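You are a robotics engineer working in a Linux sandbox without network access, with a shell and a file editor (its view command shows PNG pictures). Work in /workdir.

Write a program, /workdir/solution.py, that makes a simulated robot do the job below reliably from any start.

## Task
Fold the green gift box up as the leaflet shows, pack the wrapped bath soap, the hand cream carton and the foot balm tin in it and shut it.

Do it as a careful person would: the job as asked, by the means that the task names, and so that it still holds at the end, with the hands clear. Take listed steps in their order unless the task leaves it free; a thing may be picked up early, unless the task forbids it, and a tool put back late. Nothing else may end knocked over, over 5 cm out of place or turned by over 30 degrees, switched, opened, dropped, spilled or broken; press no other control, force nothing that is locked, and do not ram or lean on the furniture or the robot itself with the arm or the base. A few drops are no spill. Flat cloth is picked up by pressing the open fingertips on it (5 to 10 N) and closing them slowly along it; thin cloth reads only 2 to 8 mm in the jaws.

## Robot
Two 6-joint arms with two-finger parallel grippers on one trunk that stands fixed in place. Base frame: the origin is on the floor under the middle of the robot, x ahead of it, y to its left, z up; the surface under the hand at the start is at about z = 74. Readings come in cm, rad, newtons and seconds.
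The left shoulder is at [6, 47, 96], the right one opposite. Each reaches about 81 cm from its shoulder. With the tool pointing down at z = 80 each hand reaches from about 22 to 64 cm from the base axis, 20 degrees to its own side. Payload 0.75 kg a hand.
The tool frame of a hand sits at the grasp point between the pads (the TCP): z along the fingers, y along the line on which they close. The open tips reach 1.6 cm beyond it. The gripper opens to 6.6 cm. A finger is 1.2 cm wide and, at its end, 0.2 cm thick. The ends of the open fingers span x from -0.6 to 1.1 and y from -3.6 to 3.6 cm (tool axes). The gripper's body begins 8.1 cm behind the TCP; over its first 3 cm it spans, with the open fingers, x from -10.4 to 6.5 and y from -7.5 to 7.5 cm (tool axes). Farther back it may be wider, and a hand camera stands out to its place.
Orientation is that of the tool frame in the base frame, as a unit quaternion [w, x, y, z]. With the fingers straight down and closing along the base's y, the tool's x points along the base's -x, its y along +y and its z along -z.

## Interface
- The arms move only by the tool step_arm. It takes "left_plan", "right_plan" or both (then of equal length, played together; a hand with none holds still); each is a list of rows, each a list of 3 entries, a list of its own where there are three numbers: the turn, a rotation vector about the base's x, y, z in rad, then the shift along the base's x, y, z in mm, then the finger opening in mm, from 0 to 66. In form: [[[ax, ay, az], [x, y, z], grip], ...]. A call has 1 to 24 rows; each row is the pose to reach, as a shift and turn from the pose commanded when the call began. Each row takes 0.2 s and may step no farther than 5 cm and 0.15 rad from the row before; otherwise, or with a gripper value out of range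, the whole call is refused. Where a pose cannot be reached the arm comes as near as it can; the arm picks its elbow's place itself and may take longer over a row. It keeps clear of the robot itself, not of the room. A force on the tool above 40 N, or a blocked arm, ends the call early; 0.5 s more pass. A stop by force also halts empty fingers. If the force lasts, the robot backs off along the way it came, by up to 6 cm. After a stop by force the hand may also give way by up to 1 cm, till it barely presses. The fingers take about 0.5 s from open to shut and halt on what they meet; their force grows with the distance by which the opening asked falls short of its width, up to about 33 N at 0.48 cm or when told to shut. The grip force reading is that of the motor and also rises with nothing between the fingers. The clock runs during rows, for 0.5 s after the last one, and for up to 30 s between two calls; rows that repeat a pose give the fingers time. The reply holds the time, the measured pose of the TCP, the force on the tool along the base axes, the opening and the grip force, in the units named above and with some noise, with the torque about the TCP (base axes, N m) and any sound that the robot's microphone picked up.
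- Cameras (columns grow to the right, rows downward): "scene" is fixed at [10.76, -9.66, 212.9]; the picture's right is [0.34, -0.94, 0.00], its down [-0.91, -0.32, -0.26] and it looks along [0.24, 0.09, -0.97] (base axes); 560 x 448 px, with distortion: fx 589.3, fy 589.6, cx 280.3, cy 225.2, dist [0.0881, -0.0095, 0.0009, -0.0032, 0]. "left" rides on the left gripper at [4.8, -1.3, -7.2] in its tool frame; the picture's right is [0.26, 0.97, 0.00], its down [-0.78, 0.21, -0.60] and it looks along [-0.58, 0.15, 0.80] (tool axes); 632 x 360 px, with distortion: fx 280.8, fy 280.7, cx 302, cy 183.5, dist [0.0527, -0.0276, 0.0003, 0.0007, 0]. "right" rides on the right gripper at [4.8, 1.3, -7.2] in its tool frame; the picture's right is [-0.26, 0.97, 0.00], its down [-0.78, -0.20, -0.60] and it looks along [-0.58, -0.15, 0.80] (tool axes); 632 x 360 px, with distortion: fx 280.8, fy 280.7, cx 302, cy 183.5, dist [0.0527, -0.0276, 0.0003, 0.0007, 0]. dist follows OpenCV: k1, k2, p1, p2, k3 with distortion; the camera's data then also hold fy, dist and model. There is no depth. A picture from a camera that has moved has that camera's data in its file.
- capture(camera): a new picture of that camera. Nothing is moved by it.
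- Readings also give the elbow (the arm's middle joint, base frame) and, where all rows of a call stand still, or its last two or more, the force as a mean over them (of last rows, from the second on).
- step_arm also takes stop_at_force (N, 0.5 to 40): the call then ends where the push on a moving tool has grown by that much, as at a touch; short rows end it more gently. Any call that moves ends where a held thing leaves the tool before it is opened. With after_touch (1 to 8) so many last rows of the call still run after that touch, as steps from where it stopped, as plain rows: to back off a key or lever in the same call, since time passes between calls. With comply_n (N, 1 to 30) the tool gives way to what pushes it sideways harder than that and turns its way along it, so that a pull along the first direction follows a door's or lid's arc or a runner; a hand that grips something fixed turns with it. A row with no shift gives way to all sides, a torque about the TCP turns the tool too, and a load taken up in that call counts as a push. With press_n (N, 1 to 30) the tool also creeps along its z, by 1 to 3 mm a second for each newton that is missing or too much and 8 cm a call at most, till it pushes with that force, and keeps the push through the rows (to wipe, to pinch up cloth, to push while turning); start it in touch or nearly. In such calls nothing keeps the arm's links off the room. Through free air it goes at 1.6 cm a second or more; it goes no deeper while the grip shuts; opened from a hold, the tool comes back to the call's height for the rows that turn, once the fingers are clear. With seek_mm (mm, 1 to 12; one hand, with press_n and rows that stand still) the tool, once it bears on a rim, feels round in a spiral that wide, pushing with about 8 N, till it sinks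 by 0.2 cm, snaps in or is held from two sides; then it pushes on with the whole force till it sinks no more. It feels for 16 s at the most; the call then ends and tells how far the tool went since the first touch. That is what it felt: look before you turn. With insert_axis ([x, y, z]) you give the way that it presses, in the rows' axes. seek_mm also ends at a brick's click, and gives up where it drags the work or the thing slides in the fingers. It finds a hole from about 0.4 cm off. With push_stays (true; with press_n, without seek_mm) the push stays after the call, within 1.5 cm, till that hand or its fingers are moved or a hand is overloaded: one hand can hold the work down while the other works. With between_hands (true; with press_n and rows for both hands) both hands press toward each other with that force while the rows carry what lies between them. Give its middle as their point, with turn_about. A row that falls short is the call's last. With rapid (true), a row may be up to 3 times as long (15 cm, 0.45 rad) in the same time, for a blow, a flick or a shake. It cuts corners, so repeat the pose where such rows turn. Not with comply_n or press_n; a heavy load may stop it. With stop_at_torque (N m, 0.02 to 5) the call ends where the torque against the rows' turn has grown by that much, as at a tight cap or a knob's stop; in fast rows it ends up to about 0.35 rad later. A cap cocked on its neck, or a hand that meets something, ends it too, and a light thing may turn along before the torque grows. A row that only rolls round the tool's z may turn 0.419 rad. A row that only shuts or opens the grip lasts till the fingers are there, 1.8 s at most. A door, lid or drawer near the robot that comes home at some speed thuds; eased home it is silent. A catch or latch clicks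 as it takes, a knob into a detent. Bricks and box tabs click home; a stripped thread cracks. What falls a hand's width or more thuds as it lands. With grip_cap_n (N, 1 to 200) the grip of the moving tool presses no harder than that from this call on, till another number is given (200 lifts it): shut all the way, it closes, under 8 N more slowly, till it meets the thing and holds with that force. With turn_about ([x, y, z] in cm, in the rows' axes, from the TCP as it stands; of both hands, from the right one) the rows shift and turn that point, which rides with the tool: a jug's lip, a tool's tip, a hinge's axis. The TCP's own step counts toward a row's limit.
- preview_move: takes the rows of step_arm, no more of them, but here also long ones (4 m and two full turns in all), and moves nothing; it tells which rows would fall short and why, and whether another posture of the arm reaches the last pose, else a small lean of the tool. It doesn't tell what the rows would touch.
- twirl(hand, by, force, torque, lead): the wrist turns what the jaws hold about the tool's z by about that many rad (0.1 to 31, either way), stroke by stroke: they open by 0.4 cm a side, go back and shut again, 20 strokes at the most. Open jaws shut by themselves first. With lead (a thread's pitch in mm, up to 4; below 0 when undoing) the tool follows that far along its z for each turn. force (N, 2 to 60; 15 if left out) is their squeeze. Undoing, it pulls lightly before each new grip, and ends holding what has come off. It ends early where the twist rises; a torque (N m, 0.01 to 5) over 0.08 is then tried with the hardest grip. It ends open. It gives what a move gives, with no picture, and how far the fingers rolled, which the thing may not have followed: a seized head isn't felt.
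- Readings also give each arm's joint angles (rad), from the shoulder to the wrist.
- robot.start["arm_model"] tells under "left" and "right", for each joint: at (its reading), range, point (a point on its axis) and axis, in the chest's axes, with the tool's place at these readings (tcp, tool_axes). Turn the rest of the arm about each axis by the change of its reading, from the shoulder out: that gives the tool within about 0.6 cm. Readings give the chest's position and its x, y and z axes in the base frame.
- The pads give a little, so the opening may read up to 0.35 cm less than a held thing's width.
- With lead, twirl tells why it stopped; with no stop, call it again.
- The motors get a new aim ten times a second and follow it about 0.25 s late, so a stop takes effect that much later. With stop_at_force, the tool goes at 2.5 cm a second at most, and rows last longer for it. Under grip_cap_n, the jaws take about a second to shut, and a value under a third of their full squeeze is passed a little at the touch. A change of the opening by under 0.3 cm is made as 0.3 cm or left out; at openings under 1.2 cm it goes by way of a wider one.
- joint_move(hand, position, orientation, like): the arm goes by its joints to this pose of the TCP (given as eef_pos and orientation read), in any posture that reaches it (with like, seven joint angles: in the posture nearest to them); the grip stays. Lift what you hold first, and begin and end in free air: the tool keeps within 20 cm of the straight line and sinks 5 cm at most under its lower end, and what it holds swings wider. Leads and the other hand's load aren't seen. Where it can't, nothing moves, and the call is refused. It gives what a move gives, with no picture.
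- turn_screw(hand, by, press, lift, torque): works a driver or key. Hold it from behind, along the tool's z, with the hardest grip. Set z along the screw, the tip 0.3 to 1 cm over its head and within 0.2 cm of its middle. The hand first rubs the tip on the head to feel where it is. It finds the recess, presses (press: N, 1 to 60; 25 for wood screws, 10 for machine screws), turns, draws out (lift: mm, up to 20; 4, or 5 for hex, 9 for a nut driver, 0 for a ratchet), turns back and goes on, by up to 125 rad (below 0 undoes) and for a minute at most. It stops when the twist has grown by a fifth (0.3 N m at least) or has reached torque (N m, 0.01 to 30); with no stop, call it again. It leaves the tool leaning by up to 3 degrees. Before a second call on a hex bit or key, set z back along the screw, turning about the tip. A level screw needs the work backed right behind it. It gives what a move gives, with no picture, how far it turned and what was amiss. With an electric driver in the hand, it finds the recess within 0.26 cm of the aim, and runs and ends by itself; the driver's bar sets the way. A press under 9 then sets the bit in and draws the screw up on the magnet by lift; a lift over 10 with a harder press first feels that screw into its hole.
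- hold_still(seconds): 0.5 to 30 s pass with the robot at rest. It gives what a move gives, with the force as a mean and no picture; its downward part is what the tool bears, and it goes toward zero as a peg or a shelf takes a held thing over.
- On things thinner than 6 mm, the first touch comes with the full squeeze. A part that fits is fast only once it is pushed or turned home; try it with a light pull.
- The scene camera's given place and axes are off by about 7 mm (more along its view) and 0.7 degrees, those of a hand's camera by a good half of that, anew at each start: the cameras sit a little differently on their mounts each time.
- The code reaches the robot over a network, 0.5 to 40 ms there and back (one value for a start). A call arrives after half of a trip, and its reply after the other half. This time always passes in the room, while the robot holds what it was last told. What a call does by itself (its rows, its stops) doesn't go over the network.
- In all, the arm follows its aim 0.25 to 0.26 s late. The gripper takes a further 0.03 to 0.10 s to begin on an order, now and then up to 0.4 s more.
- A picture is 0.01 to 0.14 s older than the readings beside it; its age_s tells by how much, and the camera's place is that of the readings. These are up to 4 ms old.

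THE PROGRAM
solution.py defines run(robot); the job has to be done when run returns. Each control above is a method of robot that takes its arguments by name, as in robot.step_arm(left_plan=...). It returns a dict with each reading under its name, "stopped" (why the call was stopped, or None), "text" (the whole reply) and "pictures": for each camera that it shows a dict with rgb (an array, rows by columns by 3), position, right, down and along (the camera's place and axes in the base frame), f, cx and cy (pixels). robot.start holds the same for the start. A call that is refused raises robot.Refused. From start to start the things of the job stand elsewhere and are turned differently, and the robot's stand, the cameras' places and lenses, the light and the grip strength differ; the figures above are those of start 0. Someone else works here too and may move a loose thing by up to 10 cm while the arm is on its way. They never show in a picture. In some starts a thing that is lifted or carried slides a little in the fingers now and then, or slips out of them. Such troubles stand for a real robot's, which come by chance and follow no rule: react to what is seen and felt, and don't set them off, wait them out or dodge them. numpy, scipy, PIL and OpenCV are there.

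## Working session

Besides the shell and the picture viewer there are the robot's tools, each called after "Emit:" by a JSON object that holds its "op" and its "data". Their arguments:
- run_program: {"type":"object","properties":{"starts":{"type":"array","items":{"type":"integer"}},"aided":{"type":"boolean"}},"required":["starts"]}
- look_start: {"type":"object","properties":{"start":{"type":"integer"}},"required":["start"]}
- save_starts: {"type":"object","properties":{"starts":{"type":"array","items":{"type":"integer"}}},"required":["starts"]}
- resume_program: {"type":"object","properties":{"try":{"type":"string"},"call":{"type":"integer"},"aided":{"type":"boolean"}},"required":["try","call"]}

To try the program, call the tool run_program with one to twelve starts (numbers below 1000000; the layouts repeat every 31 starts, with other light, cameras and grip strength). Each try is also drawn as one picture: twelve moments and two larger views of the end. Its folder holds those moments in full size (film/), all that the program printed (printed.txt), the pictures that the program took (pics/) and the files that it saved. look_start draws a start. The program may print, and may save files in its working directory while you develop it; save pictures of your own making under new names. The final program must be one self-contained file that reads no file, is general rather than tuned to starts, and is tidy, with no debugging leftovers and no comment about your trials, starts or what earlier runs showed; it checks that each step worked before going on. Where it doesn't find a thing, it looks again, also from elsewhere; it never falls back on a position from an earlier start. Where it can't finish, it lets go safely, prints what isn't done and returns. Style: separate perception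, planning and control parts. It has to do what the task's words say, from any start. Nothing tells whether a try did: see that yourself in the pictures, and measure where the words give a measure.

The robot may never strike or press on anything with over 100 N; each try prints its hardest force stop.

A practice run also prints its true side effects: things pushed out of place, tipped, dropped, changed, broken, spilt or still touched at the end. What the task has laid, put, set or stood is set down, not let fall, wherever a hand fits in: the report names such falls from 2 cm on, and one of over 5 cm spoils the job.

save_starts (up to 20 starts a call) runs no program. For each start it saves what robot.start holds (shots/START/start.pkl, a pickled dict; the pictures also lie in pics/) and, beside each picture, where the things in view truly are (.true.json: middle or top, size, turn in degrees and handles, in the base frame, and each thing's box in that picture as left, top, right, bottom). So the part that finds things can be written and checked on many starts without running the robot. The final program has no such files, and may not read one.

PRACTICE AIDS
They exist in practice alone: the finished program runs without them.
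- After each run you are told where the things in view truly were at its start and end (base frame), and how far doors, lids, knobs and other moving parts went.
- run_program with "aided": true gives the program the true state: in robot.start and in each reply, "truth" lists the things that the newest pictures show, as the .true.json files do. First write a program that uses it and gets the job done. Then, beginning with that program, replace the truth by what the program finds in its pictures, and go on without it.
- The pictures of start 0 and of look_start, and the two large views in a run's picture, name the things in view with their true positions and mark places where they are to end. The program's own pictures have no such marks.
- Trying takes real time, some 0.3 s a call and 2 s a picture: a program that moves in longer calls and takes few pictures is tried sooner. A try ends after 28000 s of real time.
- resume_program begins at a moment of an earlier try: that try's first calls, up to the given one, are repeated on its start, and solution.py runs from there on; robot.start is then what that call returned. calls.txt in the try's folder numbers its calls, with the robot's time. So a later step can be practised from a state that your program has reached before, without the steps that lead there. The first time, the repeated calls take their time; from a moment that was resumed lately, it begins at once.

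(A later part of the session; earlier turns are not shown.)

```bash
cd /workdir; sed -n 330,560p src/d_plan.py; python3 -m pyflakes dev/prog.py 2>&1 | head; awk 'length>120{print FILENAME": "FNR": "length}' src/*.py
```

```text
    def __init__(self):
        self.table = self.leaflet = self.box = None
        self.goods, self.offsets, self.cramped = {}, dict.fromkeys(HANDS, np.zeros(6)), []

    def ease(self, hand, p, R, gap, push=8):
        """How many cm poses keep from the robot's body, the leaflet and, pressing down, the joints' ends."""
        q = inverse(hand, p, R) - self.offsets[hand] + SAG + push * SAG_PER_NEWTON
        joints = 25 * np.minimum(q - JOINT_LOW, JOINT_HIGH - q).min(-1)
        stretch = (UPPER_ARM + FOREARM) * (np.cos(0.075) - np.cos((q[..., 2] - ELBOW_OFFSET) / 2))
        middles, radii = arm_balls(hand, p, R, gap)
        free = np.minimum(np.maximum(middles[..., 0] - STAND_FRONT, middles[..., 2] - STAND_TOP),
                          self.leaflet.distance(middles)) - radii
        return np.min([joints, 1.5 * stretch, free.min(-1), norm((p - SHOULDER[hand]) * FLAT) - 17], axis=0)

    def rate(self, plan, poses=None):
        """A plan's least ease; with poses, that of a plan made at the origin, at each of them."""
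        p, R, gap = stacked(plan.keys)
        tips, lifted = np.array([key.p for key in plan.keys]), plan.lifted
        if poses is not None:
            (p, tips, lifted), R = (placed(x, poses) for x in (p, tips, lifted)), turn(UP, poses[:, 2])[:, None] @ R
        support = np.where(tips[..., 2] < TABLE + 1, self.table.inside(tips) + 0.5, np.inf)
        least = np.minimum(self.ease(plan.hand, p, R, gap, plan.PUSH), support).min(-1)
        least = np.min([least, lifted[..., 0].min(-1) - STAND_FRONT + 1, wrist_ease(inverse(plan.hand, p, R))], axis=0)
        return np.minimum(least, plan.trust * np.minimum(least, 2 * self.PLENTY))

    def best(self, plans, beside=None):
        """The easiest plan, if any will do; `beside` is a plan of the other hand to keep off."""
        def score(plan):
            room = min(self.rate(plan), self.PLENTY)
            if beside and room > 0:
                room = min(room, apart(plan.balls(), beside.balls()).min() - 2)
            return room + plan.liking if room > 0 else -np.inf

        plan = max(plans, key=score, default=None)
        return plan if plan and score(plan) > -np.inf else None

    def rate_work(self, work, poses):
        """For each pose of the box, the ease of a piece of work: a list of plans' kinds."""
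        rating = np.full(len(poses), self.PLENTY)
        for kind, *given in work:
            best = np.full(len(poses), -9.)
            for plan in kind.options(Box(), *given):
                unsure = (best < rating) & (rating > -1)
                if unsure.any():
                    best[unsure] = np.maximum(best[unsure], self.rate(plan, poses[unsure]))
            rating = np.minimum(rating, best)
        return rating

    def footing(self, poses):
        """How well the box would lie on the table, and clear of the leaflet and, unless flat, the stand."""
        stand = STAND_FRONT if max(self.box.angles['left side'], self.box.angles['right side']) > 30 else 0
        cloud = placed(Box(angles=self.box.angles).cloud()[::2], poses)
        middle = placed(np.array([(x, y, TABLE) for x in (-6, 6) for y in (-8, 22)]), poses)
        return np.min([self.leaflet.distance(cloud).min(1), cloud[..., 0].min(1) - stand,
                       self.table.inside(middle).min(1)], axis=0)

    def roomy(self, poses):
        """Whether poses of the box are away from those in which it was found cramped."""
        return np.all([norm(poses - pose) > 4 for pose in self.cramped] + [np.ones(poses.shape[:-1])], axis=0)

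    def stations(self, works, may_turn):
        """Poses of the box for the first work and as many of the next as can be, the best first."""
        yaws = np.arange(-60., 61, 10) if may_turn else self.box.pose[2:]
        poses = np.array([(*spot, yaw) for spot in GRID for yaw in yaws])
        rating = np.minimum(self.footing(poses), self.PLENTY) * self.roomy(poses)
        poses, rating, worth = poses[rating > 0.5], rating[rating > 0.5], np.zeros((rating > 0.5).sum())
        good = np.ones(len(poses), bool)
        for i, work in enumerate(works):
            better = np.minimum(rating[good], self.rate_work(work, poses[good]))
            keep = better > (self.ENOUGH + 0.7 if i else min(self.ENOUGH + 0.7, better.max(initial=0) - 0.3))
            good[good] = keep
            rating[good], worth[good] = better[keep], i + 1
            if not good.any():
                break
        change = norm(poses[:, :2] - self.box.pose[:2]) + 0.2 * np.abs(poses[:, 2] - self.box.pose[2])
        score = 0.6 * worth + rating - 0.025 * change
        return [poses[i] for i in np.argsort(-score) if worth[i] and rating[i] > 0][:60]

    def haul(self, target):
        """A hold on the box and the poses, on the way to `target`, through which it can take it."""
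        poses, box = np.linspace(self.box.pose, target, 13), Box(angles=self.box.angles)
        footing = self.footing(poses)
        if footing.min() < min(footing[0] - 0.3, 0.5):
            return None, poses[:1]
        sides = [side for side in ('left side', 'right side') if box.angles[side] > 70]
        plans = [plan for side in sides for plan in Carry.options(box, side)] or Drag.options(box)
        best = (0, None, 1)
        for plan in plans:
            ease = np.minimum.accumulate(np.minimum(self.rate(plan, poses), self.PLENTY))
            count = (ease > 0.3).sum()
            score = count + ease[count - 1] + plan.liking
            if count > 3 and score > best[0] and plan.spares_box():
                best = (score, plan.again(self.box), count)
        return best[1], poses[:best[2]]

    def first_haul(self, targets):
        """The haul to the best target that one hold reaches, or else as far as one gets."""
        hauls = []
        for rank, target in enumerate(targets):
            plan, poses = self.haul(target)
            if plan and np.allclose(poses[-1], target) and (rank < 20 or not hauls):
                return plan, poses
            hauls += [(plan, poses)] if plan else []
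        if not hauls:
            raise Trouble('the box cannot be brought within reach')
        return hauls[0]

    def cloud(self, without=None):
        return np.vstack([self.box.cloud()] + [good.cloud() for name, good in self.goods.items() if name != without])

    def transfer(self, good, targets, into_box=False):
        """The best way to bring a good to one of the targets, or None."""
        def turned(thing):
            turns = range(0, 360, 15) if thing.name == 'tin' else (0, 180)
            return [thing.moved(thing.pose + (0, 0, by)) for by in turns]

        cloud, best, box = self.cloud(good.name), (-np.inf, None), self.box if into_box else None

        def room(hand, *ways):
            p, R, gap = stacked(ways)
            ease = self.ease(hand, p, R, gap).min()
            if ease < 0.7:
                return -np.inf
            middles, radii = arm_balls(hand, p[0], R[0], ways[0].gap)
            free = min(clear_of((middles, radii), cloud) + 0.6, (middles[6:, 2] - radii[6:]).min() - TABLE - 0.5)
            return min(ease, self.PLENTY) + 2 * min(free, 1) if free > 0 else -np.inf

        for hand, slant in itertools.product(HANDS, (0, 12, 24, 34, 44)):
            for sign in (1, -1):
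                picks = [(room(hand, t.pick, t.lookout), t.good)
                         for t in (Transfer(g, g, box, hand, sign, slant) for g in turned(good))]
                first, held = max(picks, key=lambda pair: pair[0])
                for target in targets if first > -np.inf else ():
                    plan = Transfer(held, target, box, hand, sign, slant)
                    score = min(first, room(hand, plan.place, plan.entry, plan.entry.shifted(9 * UP))) - 0.03 * slant
                    best = max(best, (score - 0.5 * (hand == 'left'), plan), key=lambda pair: pair[0])
        return best[1]

    def pull(self, good):
        """A hand and two waypoints for its shut fingers that slide a good by its top to a handier place."""
        cloud, top, best = self.cloud(good.name), good.at(0, 0, GOOD_HEIGHT + 0.3), (-np.inf, None)
        shifts = [9 * turn(UP, heading) @ X for heading in range(0, 360, 20)]
        shifts = [shift for shift in shifts if self.table.inside(top + shift) > 6
                  and cKDTree(cloud).query(good.cloud() + np.linspace(shift / 3, shift, 4)[:, None])[0].min() > 2]
        for shift in sorted(shifts, key=lambda shift: norm(top + shift - HANDY))[:3]:
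            for hand, heading, tilt, roll in itertools.product(HANDS, range(0, 360, 30), (0, 20, 40), (0, 90, 180, 270)):
                towards = turn(UP, heading) @ X
                R = tool_axes(lean(towards, tilt), np.cross(UP, towards)) @ turn(UP, roll)
                ways = [Way(top + by, R, 0, None, TIPS) for by in (ZERO, shift, 8 * UP, shift + 8 * UP)]
                p, R, gap = stacked(ways)
                ease = min(self.ease(hand, p, R, gap).min(), clear_of(arm_balls(hand, p, R, gap), cloud).min())
                score = min(ease, self.PLENTY) - 0.01 * tilt - 0.3 * norm(top + shift - HANDY)
                if ease > 0.3 and score > best[0]:
                    best = (score, (hand, *ways[:2]))
        if best[1] is None:
            raise Trouble(f'the {good.name} is out of reach')
        return best[1]

    def waiting_places(self, good, keep_off):
        """The handiest poses for a good to wait in, clear of some balls; there may be none."""
        poses = np.array(list(itertools.product(range(26, 72, 2), range(-56, 12, 2), range(0, 180, 45))), float)
        poses = poses[(self.table.inside(poses) > 4) & (norm(poses[:, :2] - SHOULDER['right'][:2]) < 68)]
        rings, cloud = placed(Good(good.name, 0, 0, 0).cloud()[::2], poses), self.cloud(good.name)
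        middles = np.vstack([cloud] + [middles.reshape(-1, 3) for middles, _ in keep_off])
        radii = np.concatenate([np.ones(len(cloud))] + [np.resize(r, m.size // 3) for m, r in keep_off])
        distances, nearest = cKDTree(middles).query(rings, 8)
        free = np.min([(distances - radii[nearest]).min((1, 2)) - 2.6, self.table.inside(rings).min(1) - 1.6,
                       self.leaflet.distance(rings).min(1) - 6], axis=0)
        score = np.minimum(free, 2.5) - 0.03 * norm(poses[:, :2] - (42, -38))
        best = [np.flatnonzero((poses[:, 2] == yaw) & (free > 0)) for yaw in range(0, 180, 45)]
        best = [i for among in best for i in among[np.argsort(-score[among])[:4]] if score[i] > score.max() - 1.5]
        return [Good(good.name, *poses[i] + (0, 0, by)) for i in best for by in (0, 180)]

    def route(self, hand, start, end, other, load=None):
        """Waypoints, joined in the joints, that keep clear of all that is known, and by how much.

        `other` are the other arm's balls and `load` the points of a held good in tool axes.
        """
        cloud, gap = self.cloud(), max(start.gap, end.gap)

        def clearance(ways):
            p, R, _ = stacked(ways)
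            middles, radii = arm_balls(hand, p, R, gap)
            free = [self.ease(hand, p, R, gap) + 1, clear_of((middles, radii), cloud),
                    apart((middles, radii), other) - 1.5, (middles[..., 2] - radii).min(-1) - TABLE]
            if load is not None:
                free.append(clear_of((p[:, None] + load @ np.swapaxes(R, 1, 2), GOOD_HEIGHT / 2), cloud))
            return np.min(free, axis=0)

        def raised(way, z, pulled=0.):
            inward = (np.array([33., way.tcp()[1], 0]) - way.tcp()) * FLAT * pulled
            return Way(way.tcp() + UP * max(z - way.tcp()[2], 0) + inward, way.R, gap)

        wanted = np.minimum(clearance([start, end._replace(gap=gap)]) - 0.4, 1.5)
        best = (-np.inf, None)
        for z, pulled in ((0, 0), (86, 0), (91, 0), (97, 0), (91, 0.6), (97, 1), (104, 0.6)):
            vias = [raised(start, z, pulled), raised(end, z, pulled)] if z else []
            ways = [start, *vias, raised(end, 0)]
            samples = [Leg(hand, a, b._replace(force=ZERO), True).at(share)
                       for a, b in zip([start] + [w._replace(force=ZERO) for w in ways[1:]], ways[1:])
                       for share in np.linspace(0, 1, 12)]
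            near = [norm(stacked(samples)[0] - way.tcp()) for way in (start, end)]
            needed = np.min([want + 0.15 * np.maximum(d - 2, 0) for want, d in zip(wanted, near)], axis=0)
            spare = (clearance(samples) - np.minimum(needed, 1.5)).min()
            best = max(best, (spare, vias + [end]), key=lambda pair: pair[0])
            if spare >= 0:
                break
        return best[1], best[0]


def lookouts(room, hand, target):
    """Poses from which a hand's camera sees a point, with its joints at varied angles."""
    m, towards = MIRROR[hand], (target - SHOULDER[hand]) * FLAT
    heading, ways = np.degrees(np.arctan2(towards[1], towards[0])), []
    for yaw, roll, pitch, height in ((0, 0, 10, 30), (50, -25, 0, 25), (-50, 25, 0, 25), (-80 * m, -20 * m, -10, 23),
                                     (20 * m, 20 * m, -20, 28), (-30 * m, 0, -30, 23)):
        R = turn(UP, heading) @ turn(Y, pitch) @ turn(X, roll) @ turn(UP, yaw) @ DOWN
        sight = R @ unit([-0.33, 0, 0.94])
        ideal = target + sight * height / sight[2] - R @ MOUNTS[hand][0]
        spots = ideal + np.array(list(itertools.product(range(-24, 25, 3), range(-24, 25, 3), (0, 4))))
        ease = room.ease(hand, spots, np.broadcast_to(R, (len(spots), 3, 3)), 66)
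        ways.append(Way(spots[np.argmax(10 * np.minimum(ease, 4) - norm(spots - ideal))], R, 66))
    return ways


python3.13: No module named pyflakes
src/d_plan.py: 476: 121
src/f_skills.py: 179: 121
src/g_job.py: 68: 122
```

```bash
cd /workdir; cat src/b_model.py
```

```text
# ---------------------------------------------------------------- models

HANDS = ('left', 'right')
OTHER = {'left': 'right', 'right': 'left'}
MIRROR = {'left': -1, 'right': 1}
SHOULDER = {'left': np.array([6., 47., 96.]), 'right': np.array([6., -47., 96.])}
UPPER_ARM, ELBOW_OFFSET, FOREARM, HAND_LENGTH = np.hypot(30, 6), np.arctan2(6, 30), 30., 20.
JOINT_LOW = np.array([-3.054, -1.815, ELBOW_OFFSET + 0.15, -3.054, 0.15, -3.054])
JOINT_HIGH = np.array([3.054, 1.222, 3.107, 3.054, 2.155, 3.054])
SAG = np.radians([0, -1.5, -0.42, 0, -0.1, 0])
SAG_PER_NEWTON = np.radians([0, 0.12, 0, 0, 0, 0])
STAND_FRONT, STAND_TOP = 17.4, 88.


def forward(hand, q):
    """Place and axes of the tool at these joint angles."""
    m = MIRROR[hand]
    base = spin(UP, m * q[0])
    forearm = base @ spin(Y, q[1] + q[2])
    R = forearm @ spin(UP, m * q[3]) @ spin(Y, q[4]) @ spin(UP, m * q[5])
    elbow = SHOULDER[hand] + (base @ spin(Y, q[1] + ELBOW_OFFSET))[:, 2] * UPPER_ARM
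    return elbow + forearm[:, 2] * FOREARM + R[:, 2] * HAND_LENGTH, R


def inverse(hand, p, R):
    """Joint angles for a pose or a stack of poses; out of reach, the elbow is straight."""
    m = MIRROR[hand]
    wrist = p - R[..., 2] * HAND_LENGTH - SHOULDER[hand]
    span = norm(wrist)
    base = np.arctan2(wrist[..., 1], wrist[..., 0])
    tilt = np.arctan2(norm(wrist[..., :2]), wrist[..., 2])

    def corner(a, b):
        return np.arccos(np.clip((a * a + span * span - b * b) / (2 * a * span), -1, 1))

    upper, fore = tilt - corner(UPPER_ARM, FOREARM), tilt + corner(FOREARM, UPPER_ARM)
    M = np.swapaxes(spin(UP, base) @ spin(Y, fore), -1, -2) @ R
    return np.stack([m * base, upper - ELBOW_OFFSET, fore - upper + ELBOW_OFFSET,
                     m * np.arctan2(M[..., 1, 2], M[..., 0, 2]),
                     np.arccos(np.clip(M[..., 2, 2], -1, 1)),
                     m * np.arctan2(M[..., 2, 1], -M[..., 2, 0])], -1)


def jacobian(hand, q, point=ZERO):
    """How a point of the tool shifts, and the tool turns, with each joint."""
    p, R = forward(hand, q)
    moved = [forward(hand, q + step) for step in np.eye(6) * 1e-5]
    return np.array([np.r_[a - p + (B - R) @ point, (B @ R.T)[(2, 0, 1), (1, 2, 0)]] for a, B in moved]).T / 1e-5


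def fingertip(side=0, gap=0):
    """The end of one finger's pad (side +1 or -1), or the point between both, in tool axes."""
    return np.array([0.33, side * gap / 20, 1.6])


TIPS = fingertip()


def hand_balls(hand, gap):
    """Balls (x, y, z, radius in tool axes) that cover a hand; the first six are its fingers."""
    balls = [(x, side * (gap / 20 + y), z, r) for side in (-1, 1)
             for x, y, z, r in ((0.3, 0.3, 0.6, 0.9), (0, 0.9, -1.9, 1.7), (-0.2, 1.6, -5, 2.8))]
    balls += [(-0.2, y, -8.5, 2.4) for y in (-5.8, -2, 2, 5.8)]
    balls += [(-8.7, 0, -11.6, 3.5), (-4.5, 0, -12, 2), (4.9, 1.3 * MIRROR[hand], -8.2, 1.7),
              (-0.6, 0, -12, 3.6), (-0.6, 0, -16, 3.6), (0, 0, -20.5, 3.4)]
    return np.array(balls)


def arm_balls(hand, p, R, gap):
    """Middles and radii of balls that cover the hand and the forearm, for one pose or a stack."""
    balls, q = hand_balls(hand, gap), inverse(hand, p, R)
    middles = p[..., None, :] + balls[:, :3] @ np.swapaxes(R, -1, -2)
    forearm = (spin(UP, MIRROR[hand] * q[..., 0]) @ spin(Y, q[..., 1] + q[..., 2]))[..., 2]
    back = np.array([4.5, 9, 14, 20, 28])[:, None]
    middles = np.concatenate([middles, (p - R[..., 2] * HAND_LENGTH)[..., None, :]
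                              - back * forearm[..., None, :]], -2)
    return middles, np.r_[balls[:, 3], [3.2] * len(back)]


CARD = 0.28
Panel = namedtuple('Panel', 'parent crease outward outline')


def cut_blank():
    """The panels of the flat blank, each with its crease and its anticlockwise outline."""
    def band(x0, y0, x1, y1):
        return [(x0, y0), (x1, y1), (-x1, y1), (-x0, y0)]

    ear = [(10, 8.32), (14.75, 8.32), (14.75, 12.4), (13.75, 14.2), (10, 14.2)]
    wing = [(9.15, 14.5), (11, 15.3), (12, 16.6), (13.55, 19.5), (13.55, 28.1), (9.15, 29.7)]
    side = [(9.65, -8.32), (14.95, -8.32), (14.95, 8.32), (9.65, 8.32)]
    panels = {
        'floor': (None, (0, 0), (0, 0), band(9.65, -8.65, 9.65, 8.65)),
        'front wall': ('floor', (0, -8.65), (0, -1), band(9.65, -13.96, 9.65, -8.65)),
        'wall top': ('front wall', (0, -13.96), (0, -1), band(9.2, -14.63, 9.2, -13.96)),
        'inner wall': ('wall top', (0, -14.63), (0, -1), band(8.75, -19.7, 9.15, -14.63)),
        'back wall': ('floor', (0, 8.65), (0, 1), band(9.65, 8.65, 9.65, 13.96)),
        'lid': ('back wall', (0, 13.96), (0, 1), band(9.15, 13.96, 9.15, 30.28)),
        'lid flap': ('lid', (0, 30.28), (0, 1), band(8.6, 30.28, 7.35, 34.87))}
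    for name, sx in (('left', -1), ('right', 1)):
        def mirrored(points, sy=1):
            return [(sx * x, sy * y) for x, y in points][::sx * sy]
        panels[f'{name} side'] = ('floor', (sx * 9.65, 0), (sx, 0), mirrored(side))
        panels[f'{name} lid wing'] = ('lid', (sx * 9.15, 23.8), (sx, 0), mirrored(wing))
        for end, sy in (('front', -1), ('back', 1)):
            panels[f'{name} {end} ear'] = (f'{name} side', (sx * 12.3, sy * 8.32), (0, sy),
                                           mirrored(ear, sy))
    return {name: Panel(parent, np.r_[crease, 0.], np.r_[outward, 0.], np.pad(outline, ((0, 0), (0, 1))))
            for name, (parent, crease, outward, outline) in panels.items()}


def cut_rims(panels):
    """For each panel the short pieces of its cut (not creased) edge, as strips of four corners."""
    rims = {}
    for name, panel in panels.items():
        creases = [p for p in panels.values() if p.parent and (p is panel or p.parent == name)]
        strips = []
        for a, b in zip(panel.outline, np.roll(panel.outline, -1, 0)):
            if any(abs((a - c.crease) @ c.outward) + abs((b - c.crease) @ c.outward) < 0.01 for c in creases):
                continue
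            ends = np.linspace(a, b, int(norm(b - a) / 1.5) + 2)
            half = UP * CARD / 2
            strips += [(c - half, d - half, d + half, c + half) for c, d in zip(ends, ends[1:])]
        rims[name] = np.array(strips).reshape(-1, 4, 3)
    return rims


PANELS = cut_blank()
RIMS = cut_rims(PANELS)


class Placed:
    """Something that stands on the table at x, y, turned by yaw."""

    def __init__(self, x, y, yaw):
        self.pose = np.array([x, y, yaw], float)
        self.origin, self.R = np.array([x, y, TABLE]), turn(UP, yaw)

    def to_base(self, points):
        return self.origin + np.asarray(points, float) @ self.R.T

    def to_local(self, points):
        return (points - self.origin) @ self.R

    def at(self, x, y, z=0.):
        return self.to_base([x, y, z])


class Box(Placed):
    """The gift box: where it stands and how far each hinge is folded."""

    def __init__(self, x=0., y=0., yaw=0., angles=None):
        super().__init__(x, y, yaw)
        self.angles = {**dict.fromkeys(PANELS, 0.), **(angles or {})}
        self.frames = {'floor': (self.R, self.at(0, 0, CARD / 2))}
        for name, panel in list(PANELS.items())[1:]:
            R, t = self.frames[panel.parent]
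            fold = turn((panel.outward[1], -panel.outward[0], 0), self.angles[name])
            self.frames[name] = (R @ fold, t + R @ (panel.crease - fold @ panel.crease))

    def moved(self, pose):
        return Box(*pose, self.angles)

    def folded(self, angles):
        return Box(*self.pose, {**self.angles, **angles})

    def on(self, name, points):
        """Where points of a panel, given as on the flat blank, now are."""
        R, t = self.frames[name]
        return t + np.asarray(points, float) @ R.T

    def cloud(self):
        """Points spread over all panels."""
        points = []
        for name, panel in PANELS.items():
            ring = np.vstack([np.linspace(a, b, int(norm(b - a) / 2.5) + 1, endpoint=False)
                              for a, b in zip(panel.outline, np.roll(panel.outline, -1, 0))])
            middle = ring.mean(0)
            shares = np.linspace(1, 0, int(np.ptp(ring, axis=0)[:2].min() / 5) + 1, endpoint=False)
            points += [self.on(name, middle + (ring - middle) * share) for share in shares]
        return np.vstack(points)

    def solids(self):
        """Convex pieces for drawing, each as its two faces."""
        return [self.on(name, [panel.outline - UP * CARD / 2, panel.outline + UP * CARD / 2])
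                for name, panel in PANELS.items()]

    def rims(self):
        return np.concatenate([self.on(name, rim) for name, rim in RIMS.items()])

    def rims_in_sight(self, eye):
        """Which cut edges face this point with no panel in between."""
        rims = self.rims()
        out = np.cross(rims[:, 1] - rims[:, 0], rims[:, 3] - rims[:, 0])
        spots = rims.mean(1) + 0.05 * out / norm(out)[:, None]
        seen = ((eye - spots) * out).sum(1) > 0
        for name, panel in PANELS.items():
            R, t = self.frames[name]
            a, b = (spots - t) @ R, (eye - t) @ R
            share = a[:, 2] / (a[:, 2] - b[2] + 1e-9)
            hit = a + share[:, None] * (b - a)
            inward = np.cross(UP, np.roll(panel.outline, -1, 0) - panel.outline)
            inside = (hit @ inward.T > (panel.outline * inward).sum(1) - 0.1 * norm(inward)).all(1)
            seen &= ~(inside & (share > 0) & (share < 1) & (np.abs(a[:, 2]) > CARD / 2))
        return seen


class Pieces:
    """Convex pieces to be drawn by themselves."""

    def __init__(self, pieces):
        self.pieces = pieces

    def solids(self):
        return self.pieces


def outsides(box, eye, *names):
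    """Those of some panels that turn their outside to an eye."""
    return Pieces([solid for solid, (name, (R, t)) in zip(box.solids(), box.frames.items())
                   if name in names and (eye - t) @ R[:, 2] < 0])


GOOD_HEIGHT = 2.2
GOOD_SIZES = {'soap': (7.5, 4.8), 'tin': (5.4, 5.4), 'carton': (10., 2.8)}


class Good(Placed):
    """One of the things to pack; its length lies along its own x, and below the height `shade` it looks dark."""

    def __init__(self, name, x, y, yaw, shade=0.):
        super().__init__(x, y, yaw)
        self.name, self.shade, (self.length, self.width) = name, shade, GOOD_SIZES[name]

    def moved(self, pose):
        return Good(self.name, *pose, self.shade)

    def ring(self, z, scale=1.):
        if self.name == 'tin':
            shape = np.c_[cos(np.arange(0, 360, 20)), sin(np.arange(0, 360, 20))]
        else:
            shape = np.array([(1, -1), (1, -0.5), (1, 0), (1, 1), (0.5, 1), (0, 1), (-0.5, 1)], float)
            shape = np.vstack([shape, -shape])
        return self.to_base(np.c_[shape * (self.length, self.width) * scale / 2, np.full(len(shape), z)])

    def cloud(self):
        return np.vstack([self.ring(GOOD_HEIGHT), self.at(0, 0, GOOD_HEIGHT)])

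    def bulk(self):
        """A convex piece that holds the good with room to spare."""
        return np.array([self.ring(z, 1.3) for z in (-0.3, GOOD_HEIGHT + 0.5)])

    def gap_to(self, other):
        """How far another good's outline keeps off this one's; below zero they overlap."""
        spots = self.to_local(other.ring(0))[:, :2]
        if self.name == 'tin':
            return norm(spots).min() - self.width / 2
        return (np.abs(spots) - np.array([self.length, self.width]) / 2).max(1).min()

    def solids(self):
        """What shows the good's colour; of the tin that is only its label."""
        if self.name == 'tin':
            return [np.array([self.ring(GOOD_HEIGHT, 0.87)] * 2)]
        return [np.array([self.ring(self.shade), self.ring(GOOD_HEIGHT)])]


class Leaflet(Placed):
    """The leaflet on its stand; the origin is the middle of its foot, its own x points behind it."""
    WIDTH, HEIGHT, DEPTH, SLOPE = 42., 26.5, 19.3, 0.47

    def moved(self, pose):
        return Leaflet(*pose)

    def solids(self):
        sheet = self.to_base([(z * self.SLOPE, side * self.WIDTH / 2, z)
                              for side, z in ((-1, 0), (1, 0), (1, self.HEIGHT), (-1, self.HEIGHT))])
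        return [np.array([sheet, sheet])]

    def distance(self, points):
        x, y, z = np.moveaxis(self.to_local(points), -1, 0)
        front = (z * self.SLOPE - x) / np.hypot(1, self.SLOPE)
        return np.max([front, x - self.DEPTH, np.abs(y) - self.WIDTH / 2, z - self.HEIGHT], axis=0)
```

```bash
cd /workdir; cat src/c_see.py
```

```text
# ---------------------------------------------------------------- perception

NO_RIMS = np.zeros((0, 4, 3))
GLARE = 560
CARD_COLOUR = np.array([0.283, 0.42, 0.297])
LEFT_MOUNT = (np.array([4.83, -1.28, -7.2]),
              np.array([[0.2563, -0.7757, -0.5768], [0.9666, 0.2057, 0.1528], [0.0002, -0.5967, 0.8025]]))
MOUNTS = {'left': LEFT_MOUNT,
          'right': (LEFT_MOUNT[0] * [1, -1, 1], LEFT_MOUNT[1] * np.outer([1, -1, 1], [-1, 1, 1]))}


def doubt(cm, deg):
    """Standard deviations of a pose's shift and rotation vector."""
    return np.r_[[cm] * 3, [np.radians(deg)] * 3]


def camera_pose(picture):
    return np.array(picture['position']), np.c_[picture['right'], picture['down'], picture['along']]


def colour_gains(pictures):
    """Channel gains that give the card its known colour, or None if no card shows."""
    rgb = np.vstack([p['rgb'][::3, ::3].reshape(-1, 3) for p in pictures]).astype(float)
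    card = rgb[(rgb[:, 1] - rgb[:, 0] > 0.085 * (rgb.sum(1) + 15)) & (rgb[:, 1] > 60)]
    if len(card) < 100:
        return None
    return CARD_COLOUR / np.median(card / card.sum(1, keepdims=True), axis=0)


class View:
    """An undistorted picture, the colours of its pixels and the camera that took it.

    `error` is a small move of the camera about `pivot` that a fit may find, and `doubt`
    says how large it is expected to be.  A hand camera's pivot is the tool's point.
    """

    def __init__(self, picture, gains, position, axes, pivot=None, shrink=1):
        K = np.array([[picture['f'], 0, picture['cx']], [0, picture['fy'], picture['cy']], [0, 0, 1.]])
        rgb = cv2.undistort(np.asarray(picture['rgb']), K, np.array(picture['dist'], float))
        rgb = cv2.resize(rgb.astype(np.float32), None, fx=1 / shrink, fy=1 / shrink, interpolation=cv2.INTER_AREA)
        self.focus, self.centre = np.diag(K)[:2] / shrink, (K[:2, 2] + 0.5) / shrink - 0.5
        self.position, self.axes = position, axes
        self.pivot = position if pivot is None else pivot
        self.error, self.doubt = np.zeros(6), np.zeros(6)
        red, green, blue = np.moveaxis(cv2.GaussianBlur(rgb, (0, 0), 0.5) * np.float32(gains), -1, 0)
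        self.light = red + green + blue + 15
        self.green = (green - red) / self.light
        self.yellow = (red + green - 2 * blue) / 2 / self.light
        self.vivid = 0.476 * self.green + 0.879 * self.yellow
        self.free = np.ones(self.light.shape, np.float32)

    def camera(self, error=None):
        error = self.error if error is None else error
        R = from_rotvec(error[3:])
        return self.pivot + error[:3] + R @ (self.position - self.pivot), R @ self.axes

    def project(self, points, error=None):
        position, axes = self.camera(error)
        local = (points - position) @ axes
        return local[..., :2] / np.maximum(local[..., 2:], 0.3) * self.focus + self.centre

    def on_level(self, pixels, z=TABLE):
        """Where the rays of these pixels meet a level plane."""
        position, axes = self.camera()
        flat = (np.asarray(pixels, float) - self.centre) / self.focus
        rays = np.concatenate([flat, np.ones_like(flat[..., :1])], -1) @ axes.T
        return position + rays * (z - position[2]) / np.minimum(rays[..., 2:], -0.05)

    def hide_fingers(self, R, gap):
        """Leave out what the fingers cover, since they mirror the colours around them."""
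        finger = np.array([(-0.3, -0.1, 1.7), (0.95, -0.1, 1.7), (0.95, 0.35, 1.7), (-0.3, 0.35, 1.7),
                           (-1.6, 0, -1.9), (1.6, 0, -1.4), (1.6, 1.6, -1.4), (-1.6, 2, -1.9),
                           (-3.2, 0, -5), (-3.2, 5, -5), (2.6, 4.5, -4.5), (2.2, 0, -4.5)])
        for side in (-1, 1):
            points = self.pivot + ((finger + Y * gap / 20) * (1, side, 1)) @ R.T
            cv2.fillConvexPoly(self.free, cv2.convexHull(self.project(points).astype(np.int32)), 0)

    def hide(self, thing, where=True):
        self.free *= ~(where & (self.draw(thing.solids(), NO_RIMS, None, (0, 0, *self.light.shape[::-1])) >= 0))

    def card_evidence(self):
        """Per pixel: +1 for green card to -1 for table or cut edge, and how much that counts."""
        return (np.clip((self.green - 0.005) / 0.09, -1, 1),
                np.clip((self.vivid - 0.06) / 0.025, 0, 1) * np.clip(self.light / 30 - 2, 0, 1) * self.free)

    def wood(self):
        return (self.green < -0.055) & (self.vivid > 0.07) & (self.light > 130)

    def draw(self, solids, rims, error, window):
        """The picture these pieces would give within a window: +1 on them, -1 beside them."""
        fine, (x0, y0, x1, y1) = 3, window
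        position, axes = self.camera(error)
        canvas = np.zeros(((y1 - y0) * fine, (x1 - x0) * fine), np.uint8)

        def pixels(local):
            spots = local[..., :2] / local[..., 2:] * self.focus + self.centre - (x0, y0)
            return np.round(((spots + 0.5) * fine - 0.5) * 8).astype(np.int32)

        for solid in solids:
            a = (solid - position) @ axes
            if a[..., 2].min() < 1:
                b = np.roll(a, 1, axis=1)
                cut = (a[..., 2] < 1) != (b[..., 2] < 1)
                share = (1 - a[cut][:, 2:]) / (b[cut] - a[cut])[:, 2:]
                a = np.vstack([a[a[..., 2] >= 1], a[cut] + share * (b[cut] - a[cut])])
            if a.size:
                cv2.fillConvexPoly(canvas, cv2.convexHull(pixels(a.reshape(-1, 3))), 255, shift=3)
        local = (rims - position) @ axes
        cv2.fillPoly(canvas, list(pixels(local[local[..., 2].min(1) > 1])), 0, shift=3)
        return cv2.resize(canvas, (x1 - x0, y1 - y0), interpolation=cv2.INTER_AREA).astype(np.float32) / 127.5 - 1


class Match:
    """Compares drawings of one thing with the evidence in one view."""

    def __init__(self, view, evidence, thing, border):
        self.view = view
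        points = np.vstack([solid.reshape(-1, 3) for solid in thing.solids()])
        spots, size = view.project(points), np.array(view.light.shape[::-1])
        x0, y0 = np.clip(spots.min(0) - border, 0, size - 8).astype(int)
        x1, y1 = np.clip(spots.max(0) + border, (x0 + 8, y0 + 8), size).astype(int)
        self.window = (x0, y0, x1, y1)
        self.seen, self.weight = (layer[y0:y1, x0:x1].astype(np.float32) for layer in evidence)
        self.range = np.percentile(norm(points - view.position), 20)

    def sight(self, thing):
        return thing.rims_in_sight(self.view.camera()[0]) if isinstance(thing, Box) else None

    def residual(self, thing, sight, error=None, blur=0.7):
        rims = NO_RIMS if sight is None else thing.rims()[sight]
        drawn = cv2.GaussianBlur(self.view.draw(thing.solids(), rims, error, self.window), (0, 0), 0.7)
        misfit = (drawn - self.seen) * self.weight
        if blur >= 2:
            misfit = cv2.resize(misfit, None, fx=1 / blur, fy=1 / blur, interpolation=cv2.INTER_AREA)
        return cv2.GaussianBlur(misfit, (0, 0), 1.2 if blur >= 2 else blur).ravel()

    def cost(self, thing):
        """The misfit, as an area at the thing's distance."""
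        return float(np.square(self.residual(thing, self.sight(thing)) * self.range / self.view.focus[0]).sum())


def wrong_share(matches, thing):
    """The share of the thing's area on which drawings and pictures disagree; 1 if it is hardly seen."""
    areas = [(m.weight * (m.seen > 0)).sum() for m in matches]
    shares = [(np.abs(m.residual(thing, m.sight(thing))) > 1.2).sum() / area
              for m, area in zip(matches, areas) if area > 40]
    return np.mean(shares) if shares else 1.


def align(matches, build, spread, lever, blurs):
    """Fit the numbers x of a thing `build(x)`, and the views' errors, to the pictures.

    x starts from zero with standard deviations `spread`; a unit of x moves the thing's
    edges by about `lever` cm.  Returns x and the information matrix of the whole fit.
    """
    count = len(spread)
    sigma = np.concatenate([spread] + [np.maximum(m.view.doubt, 1e-7) for m in matches])
    x = np.concatenate([np.zeros(count)] + [m.view.error for m in matches])
    for blur in blurs:
        information, pull = np.diag(sigma ** -2.), -x / sigma ** 2 * (sigma > 1e-6)
        thing = build(x[:count])
        for i, match in enumerate(matches):
            own = np.arange(6) + count + 6 * i
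            columns = [k for k in [*range(count), *own] if sigma[k] > 1e-6]
            sight, step = match.sight(thing), 0.6 * max(blur, 1) * match.range / match.view.focus[0]
            levers = np.r_[lever, np.tile([1, 1, 1] + [match.range] * 3, len(matches))]

            def residual(k=0, by=0.):
                z = x + by * (np.arange(len(x)) == k)
                return match.residual(build(z[:count]) if by and k < count else thing, sight, z[own], blur)

            J = np.array([(residual(k, step / levers[k]) - residual(k, -step / levers[k])) * levers[k] / 2 / step
                          for k in columns], float)
            information[np.ix_(columns, columns)] += 0.15 * J @ J.T
            pull[columns] -= 0.15 * J @ residual()
        x = x + np.linalg.solve(information, pull)
        for i, match in enumerate(matches):
            match.view.error = x[count + 6 * i:count + 6 * i + 6]
    return x[:count], information


def fit_pose(matches, thing, cm, deg, blurs):
    x, _ = align(matches, lambda x: thing.moved(thing.pose + x), [cm, cm, deg], [1, 1, 0.2], blurs)
    return thing.moved(thing.pose + x)


def search_box(views, box, yaws):
    """The place and turn, anywhere on the table, at which the box best covers the green."""
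    xs, ys = np.arange(-20., 100), np.arange(-80., 100)
    grid = np.stack(np.meshgrid(xs, ys, [TABLE]), -1)[:, :, 0]
    plans = [cv2.remap(np.multiply(*view.card_evidence()).astype(np.float32),
                       view.project(grid).astype(np.float32), None, cv2.INTER_LINEAR) for view in views]
    best = []
    for yaw in yaws:
        cover = 0
        for view, plan in zip(views, plans):
            stamp = np.zeros((101, 101), np.float32)
            for solid in box.moved((*box.pose[:2], yaw)).solids():
                shadow = view.on_level(view.project(solid.reshape(-1, 3)))[:, :2] - box.pose[:2] + 50
                cv2.fillConvexPoly(stamp, cv2.convexHull(np.round(shadow * 8).astype(np.int32)), 1, shift=3)
            cover = cover + cv2.filter2D(plan, -1, stamp, borderType=cv2.BORDER_CONSTANT)
        _, score, _, (column, row) = cv2.minMaxLoc(cover)
        best.append((score, xs[column], ys[row], yaw))
    return box.moved(max(best)[1:])


def track_box(views, box, hinges, drift):
    """Refit the box after it may have drifted; `hinges` gives the range each named one may be in.

    The first view is the scene camera's.  Also returns the share of the green that does not fit.
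    """
    def cost(box):
        return sum(match.cost(box) for match in matches)

    def scanned(box):
        if any(PANELS[name].parent in names for name in names) and len(names) < 4:
            coarse = itertools.product(*[np.arange(*hinges[name], 3. + 6 * len(names)) for name in names])
            box = min([box] + [box.folded(dict(zip(names, angles))) for angles in coarse], key=cost)
        for name in names * min(len(names), 2):
            box = min([box.folded({name: angle}) for angle in np.arange(*hinges[name], 3.)], key=cost)
        return box

    def fitted(box):
        def build(x):
            return Box(*(box.pose + x[:3]), {**box.angles, **{n: box.angles[n] + d for n, d in zip(names, x[3:])}})

        set_errors(np.zeros((len(views), 6)))
        x, _ = align(matches, build, [0.5, 0.5, 1.5] + [6] * len(names), [1, 1, 0.2] + [0.1] * len(names),
                     (4, 3, 2, 2, 1, 1, 0.7))
        return cost(build(x)), build(x), [view.error for view in views]

    def set_errors(errors):
        for view, error in zip(views, errors):
            view.error = error

    set_errors(np.zeros((len(views), 6)))
    matches, names = [Match(view, view.card_evidence(), box, 40) for view in views], list(hinges)
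    box = fit_pose(matches[:1], box, drift, 3 * drift, (6, 3, 3, 2) if drift > 1 else (3, 2))
    guesses, fits = [scanned(box), box], []
    for guess in guesses:
        if not any(all(abs(guess.angles[name] - fit[1].angles[name]) < 7 for name in names) for fit in fits):
            fits.append(fitted(guess))
        _, box, errors = min(fits, key=lambda fit: fit[0])
        set_errors(errors)
        if guess is guesses[1] and len(views) > 1 and len(guesses) < 3:
            guesses.append(scanned(box))
    return box, wrong_share(matches, box)


def find_lid(view, box):
    """The angle of the half-shut lid, from the front, where its bent flap is lit and the inside dark; or None."""
    view.hide(outsides(box, view.position, 'front wall', 'wall top'))
    green = (view.green > 0.05) & (view.free > 0)
    lit = binary_opening(green & (view.light > max(0.5 * np.percentile(np.r_[view.light[green], 0], 90), 80)),
                         np.ones((5, 5)))
    patches, count = label(lit)
    flap = patches == 1 + np.argmax(np.bincount(patches.ravel(), minlength=count + 2)[1:])
    match = Match(view, (2. * flap - 1, view.free), box, 200)
    covers = {angle: outsides(box.folded({'lid': angle}), view.position, 'lid', 'lid flap') for angle in range(40, 76)}
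    angle = min(covers, key=lambda angle: match.cost(covers[angle]))
    return angle if flap.sum() > 400 and wrong_share([match], covers[angle]) < 0.35 else None


def find_mount(hand, pictures, gap):
    """How a hand camera really sits, from the edges of the fingers in its pictures."""
    inner, inner_root = np.array([-0.14, -0.05, 1.61]), np.array([-1.38, 0.29, -1.9])
    outer, outer_root = np.array([0.81, 0.23, 1.61]), np.array([1.44, 1.45, -1.4])
    edges = [(inner, inner_root, np.linspace(0.06, 0.95, 10)), (outer, outer_root, np.linspace(0.06, 0.8, 10)),
             (inner, np.array([0.81, -0.04, 1.61]), np.linspace(0.25, 0.75, 4))]
    middle = (inner + inner_root + outer + outer_root) / 4
    spots, ahead, within = np.moveaxis(np.array([
        (np.array([a + (b - a) * t, a + (b - a) * (t + 0.01), middle]) + Y * gap / 20) * (1, side, 1)
        for side in (1, -1) for a, b, shares in edges for t in shares]), 1, 0)
    views = [View(picture, np.ones(3), *MOUNTS[hand]) for picture in pictures]
    lights, view, sigma = [gaussian_filter(v.light / 3, 0.6) for v in views], views[0], doubt(0.35, 0.23)
    for reach in (28, 20, 10, 5, 3, 3):
        pixels = view.project(spots)
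        normals = (view.project(ahead) - pixels)[:, ::-1] * (1, -1)
        normals *= (np.sign(((pixels - view.project(within)) * normals).sum(1)) / norm(normals))[:, None]
        steps = np.arange(-reach, reach + 0.01, 0.5)
        lines = pixels[:, None] + steps[:, None] * normals[:, None]
        found = []
        for light in lights:
            level = map_coordinates(light, [lines[..., 1], lines[..., 0]], order=1, mode='nearest')
            rise = level[:, 2:] - level[:, :-2]
            peak = (rise / (level[:, 1:-1] + 20)).argmax(1)[:, None]
            weight = np.maximum(rise, 0) ** 2 * (np.abs(np.arange(rise.shape[1]) - peak) < 4) + 1e-9
            found.append((weight @ steps[1:-1] / weight.sum(1), np.take_along_axis(rise, peak, 1)[:, 0] > 4))

        def misfit(error):
            shift = ((view.project(spots, error) - pixels) * normals).sum(1)
            return np.concatenate([(shift - edge) * clear * 2 for edge, clear in found] + [error / sigma])

        view.error = least_squares(misfit, view.error, loss='soft_l1', f_scale=2, x_scale=sigma).x
    return view.camera()


def sight_tool(view, R, blank):
    """The tool's pose in the flat blank's axes as one picture gives it, with a weight matrix."""
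    view.doubt = doubt(1.5, 5)
    match = Match(view, view.card_evidence(), blank, 80)
    _, information = align([match], lambda x: blank, [], [], (14, 14, 10, 10, 6, 6, 3, 3, 2, 1, 1, 0.7))
    if wrong_share([match], blank) > 0.03:
        return None
    spread = np.linalg.inv(information) + np.diag(doubt(0.12, 0.25) ** 2)
    return (blank.to_local(view.pivot + view.error[:3]), blank.R.T @ from_rotvec(view.error[3:]) @ R,
            np.linalg.cholesky(np.linalg.inv(spread)).T)


def solve_offsets(sightings, blank):
    """The joints' zero errors and the blank's pose that agree best with all sightings."""
    sigma = np.r_[1.5, 1.5, 1., np.tile(np.radians([4, 2.3, 2.3, 6, 3, 6]), 2)]

    def split(x):
        return Placed(*(blank.pose + x[:3])), {'left': x[3:9], 'right': x[9:]}

    def misfit(x):
        place, offsets = split(x)
        errors = [x / sigma]
        for hand, q, (p_seen, R_seen, weight) in sightings:
            p, R = forward(hand, q + offsets[hand])
            errors.append(weight @ np.r_[p - place.to_base(p_seen), to_rotvec(R @ (place.R @ R_seen).T)])
        return np.concatenate(errors)

    place, offsets = split(least_squares(misfit, np.zeros(15), loss='soft_l1', f_scale=1.5, x_scale=sigma).x)
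    return blank.moved(place.pose), offsets


def blobs(mask, closing):
    """The outlines of a mask's patches, the largest first."""
    mask = cv2.morphologyEx(mask.astype(np.uint8), cv2.MORPH_CLOSE, np.ones((closing, closing), np.uint8))
    return sorted(cv2.findContours(mask, cv2.RETR_EXTERNAL, cv2.CHAIN_APPROX_NONE)[0], key=cv2.contourArea)[::-1]


def filled(view, outline):
    return cv2.fillConvexPoly(np.zeros(view.light.shape, np.float32), cv2.convexHull(outline), 1)


class Tabletop:
    """The part of the table that has been seen, as a convex outline; a hand's camera counts where it looks steeply."""

    def __init__(self, scene, *hand_views):
        patches = []
        for view in (scene, *hand_views):
            top = binary_opening((view.wood() | (view.green > 0.08)) & (view.free > 0), np.ones((5, 5)))
            for outline in blobs(top, 3):
                if cv2.contourArea(outline) > 2500:
                    spots = view.on_level(np.argwhere(view.wood() & top & (filled(view, outline) > 0))[:, ::-1])
                    steep = norm((spots - view.position) * FLAT) < 1.7 * (view.position[2] - TABLE)
                    patches.append(spots if view is scene else spots[steep])
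        spots = np.vstack([patch[:, :2] for patch in patches if len(patch) and np.median(patch[:, 0]) > 20])
        self.outline = cv2.convexHull(spots.astype(np.float32))[:, 0].astype(float)

    def inside(self, points):
        """How far within the edge points are."""
        along = np.roll(self.outline, -1, 0) - self.outline
        inward = along[:, ::-1] * (-1, 1) / norm(along)[:, None]
        return (points[..., :2] @ inward.T - (self.outline * inward).sum(1)).min(-1)


def pale(view):
    """Pixels that are as light as paper, judged by the table's wood."""
    paper = 1.2 * np.median(view.light[view.wood()]) if view.wood().any() else 400
    return (view.light > paper) & (np.abs(view.green + 0.015) < 0.04) & (view.yellow < 0.115)


def find_leaflet(views):
    """The pose in which the sheet best covers paper and its margin does not, or None."""
    def patch(across, heights):
        return np.array([(z * Leaflet.SLOPE - (z == 0) * 1.2, y, z) for y in across for z in heights])

    sheet = patch(np.linspace(-20, 20, 13), (1, 2.5, 8, 14, 20, 25))
    margin = np.vstack([patch(np.linspace(-20, 20, 21), (0,)), patch((-22.2, 22.2), np.linspace(1, 25, 12))])
    points, shares = np.vstack([sheet, margin]), np.r_[[1 / len(sheet)] * len(sheet), [-1 / len(margin)] * len(margin)]
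    papers = [cv2.morphologyEx(pale(v).astype(np.float32), cv2.MORPH_CLOSE, np.ones((9, 9))) for v in views]
    best, reach = np.array([68., 8., 0.]), np.array([32., 52., 60.])
    for step, blur in ((2.5, 4), (1., 2), (0.4, 1)):
        axes = [np.arange(-r, r + 0.01, s) + b for b, r, s in zip(best, reach, (step, step, 3 * step))]
        poses = np.stack(np.meshgrid(*axes), -1).reshape(-1, 3).astype(np.float32)
        spots = points @ np.swapaxes(turn(UP, poses[:, 2]), 1, 2) + np.c_[poses[:, :2], [TABLE] * len(poses)][:, None]
        score = 0
        for view, paper in zip(views, papers):
            evidence = cv2.GaussianBlur((paper - view.wood()) * view.free, (0, 0), blur)
            score += cv2.remap(evidence, view.project(spots).astype(np.float32), None, cv2.INTER_LINEAR) @ shares
        best, reach = poses[score.argmax()], 2 * np.array([step, step, 3 * step])
    return Leaflet(*best) if score.max() > 0.6 else None


def good_masks(view, name):
    """The pixels of a good's colour; and the same with the glare beside them, if there is any."""
    if name == 'tin':
        mask = (view.yellow < -0.035) & (view.green > 0.015) & (view.light > 120)
    elif name == 'carton':
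        mask = (view.green < -0.015 - np.maximum(view.vivid, 0.015)) & (view.vivid < 0.045) & (view.light > 170)
    else:
        mask = pale(view) & (view.yellow > 0.03)
    mask = binary_opening(mask & (view.free > 0), np.ones((2, 2)))
    glare = (view.light > GLARE) & (view.vivid < 0.03) & (view.free > 0)
    grown = binary_propagation(mask, mask=mask | glare)
    return [mask, grown] if grown.sum() > 1.1 * mask.sum() else [mask]


def find_good(view, name, allowed):
    """A good's pose from its colour and outline, or None; `allowed(point)` limits where."""
    closing = max(3, int(0.9 * view.focus[0] / (view.position[2] - TABLE)))
    found = []
    for outline in (outline for mask in good_masks(view, name) for outline in blobs(mask, closing)[:8]):
        top = view.on_level(outline[:, 0], TABLE + GOOD_HEIGHT)[:, :2].astype(np.float32)
        middle, (a, b), yaw = cv2.minAreaRect(top)
        good = Good(name, *middle, yaw if a > b else yaw + 90)
        if not 0.35 < a * b / good.length / good.width < 3 or not allowed(good.origin):
            continue
        patch = filled(view, outline)
        around = (cv2.dilate(patch, np.ones((4 * closing + 1,) * 2)) - patch) * view.free * (view.light > 100)
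        if (around * (np.abs(view.green) > 0.05) * (view.vivid > 0.05)).sum() < 0.3 * around.sum():
            continue
        evidence = (2 * patch - 1, np.maximum(patch, (view.vivid > 0.07) | (name == 'tin')) * view.free)
        match = Match(view, evidence, good, 25)
        for shade in (0, GOOD_HEIGHT)[:1 + (name == 'soap')]:
            fit = fit_pose([match], Good(name, *good.pose, shade), 3, 1e-7 if name == 'tin' else 30, (3, 3, 2, 2, 1, 1))
            found.append((wrong_share([match], fit), fit))
    share, good = min(found, key=lambda f: f[0], default=(1, None))
    return good if share < 0.2 else None


class Eyes:
    """What is known of the cameras; turns their pictures into views."""

    def __init__(self, pictures):
        self.scene = camera_pose(pictures['scene'])
        self.mounts, self.gains = dict(MOUNTS), dict.fromkeys(pictures, np.ones(3))
        for camera, picture in pictures.items():
            self.balance(camera, [picture])

    def balance(self, camera, pictures):
        gains = colour_gains(pictures)
        if gains is not None:
            self.gains[camera] = gains

    def scene_view(self, picture):
        return View(picture, self.gains['scene'], *self.scene)

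    def hand_view(self, hand, picture, q, gap):
        (p, R), (position, axes) = forward(hand, q), self.mounts[hand]
        view = View(picture, self.gains[hand], p + R @ position, R @ axes, pivot=p, shrink=2)
        view.hide_fingers(R, gap)
        view.doubt = doubt(0.25, 0.5)
        return view

    def calibrate(self, shots, scene, blank, leaflet):
        """From pictures of the flat blank, find the cameras' places; returns the blank and the joints' errors.

        Each shot is a hand, its joint readings and its picture, taken with open fingers.
        """
        for hand in HANDS:
            pictures = [picture for taker, _, picture in shots if taker == hand]
            self.balance(hand, pictures)
            self.mounts[hand] = find_mount(hand, pictures, 66)
        offsets = dict.fromkeys(HANDS, np.zeros(6))
        for _ in range(3):
            sightings = []
            for hand, q, picture in shots:
                view = self.hand_view(hand, picture, q + offsets[hand], 66)
                view.hide(leaflet)
                sighting = sight_tool(view, forward(hand, q + offsets[hand])[1], blank)
                sightings += [(hand, q, sighting)] if sighting else []
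            blank, offsets = solve_offsets(sightings, blank)
        if min(sum(taker == hand for taker, *_ in sightings) for hand in HANDS) < 3:
            raise Setback('the hand cameras do not show the flat box clearly')
        scene.doubt = doubt(0.8, 0.7)
        align([Match(scene, scene.card_evidence(), blank, 40)], lambda x: blank, [], [], (6, 6, 3, 3, 2, 1, 1, 0.7))
        self.scene = scene.camera()
        return blank, offsets
```

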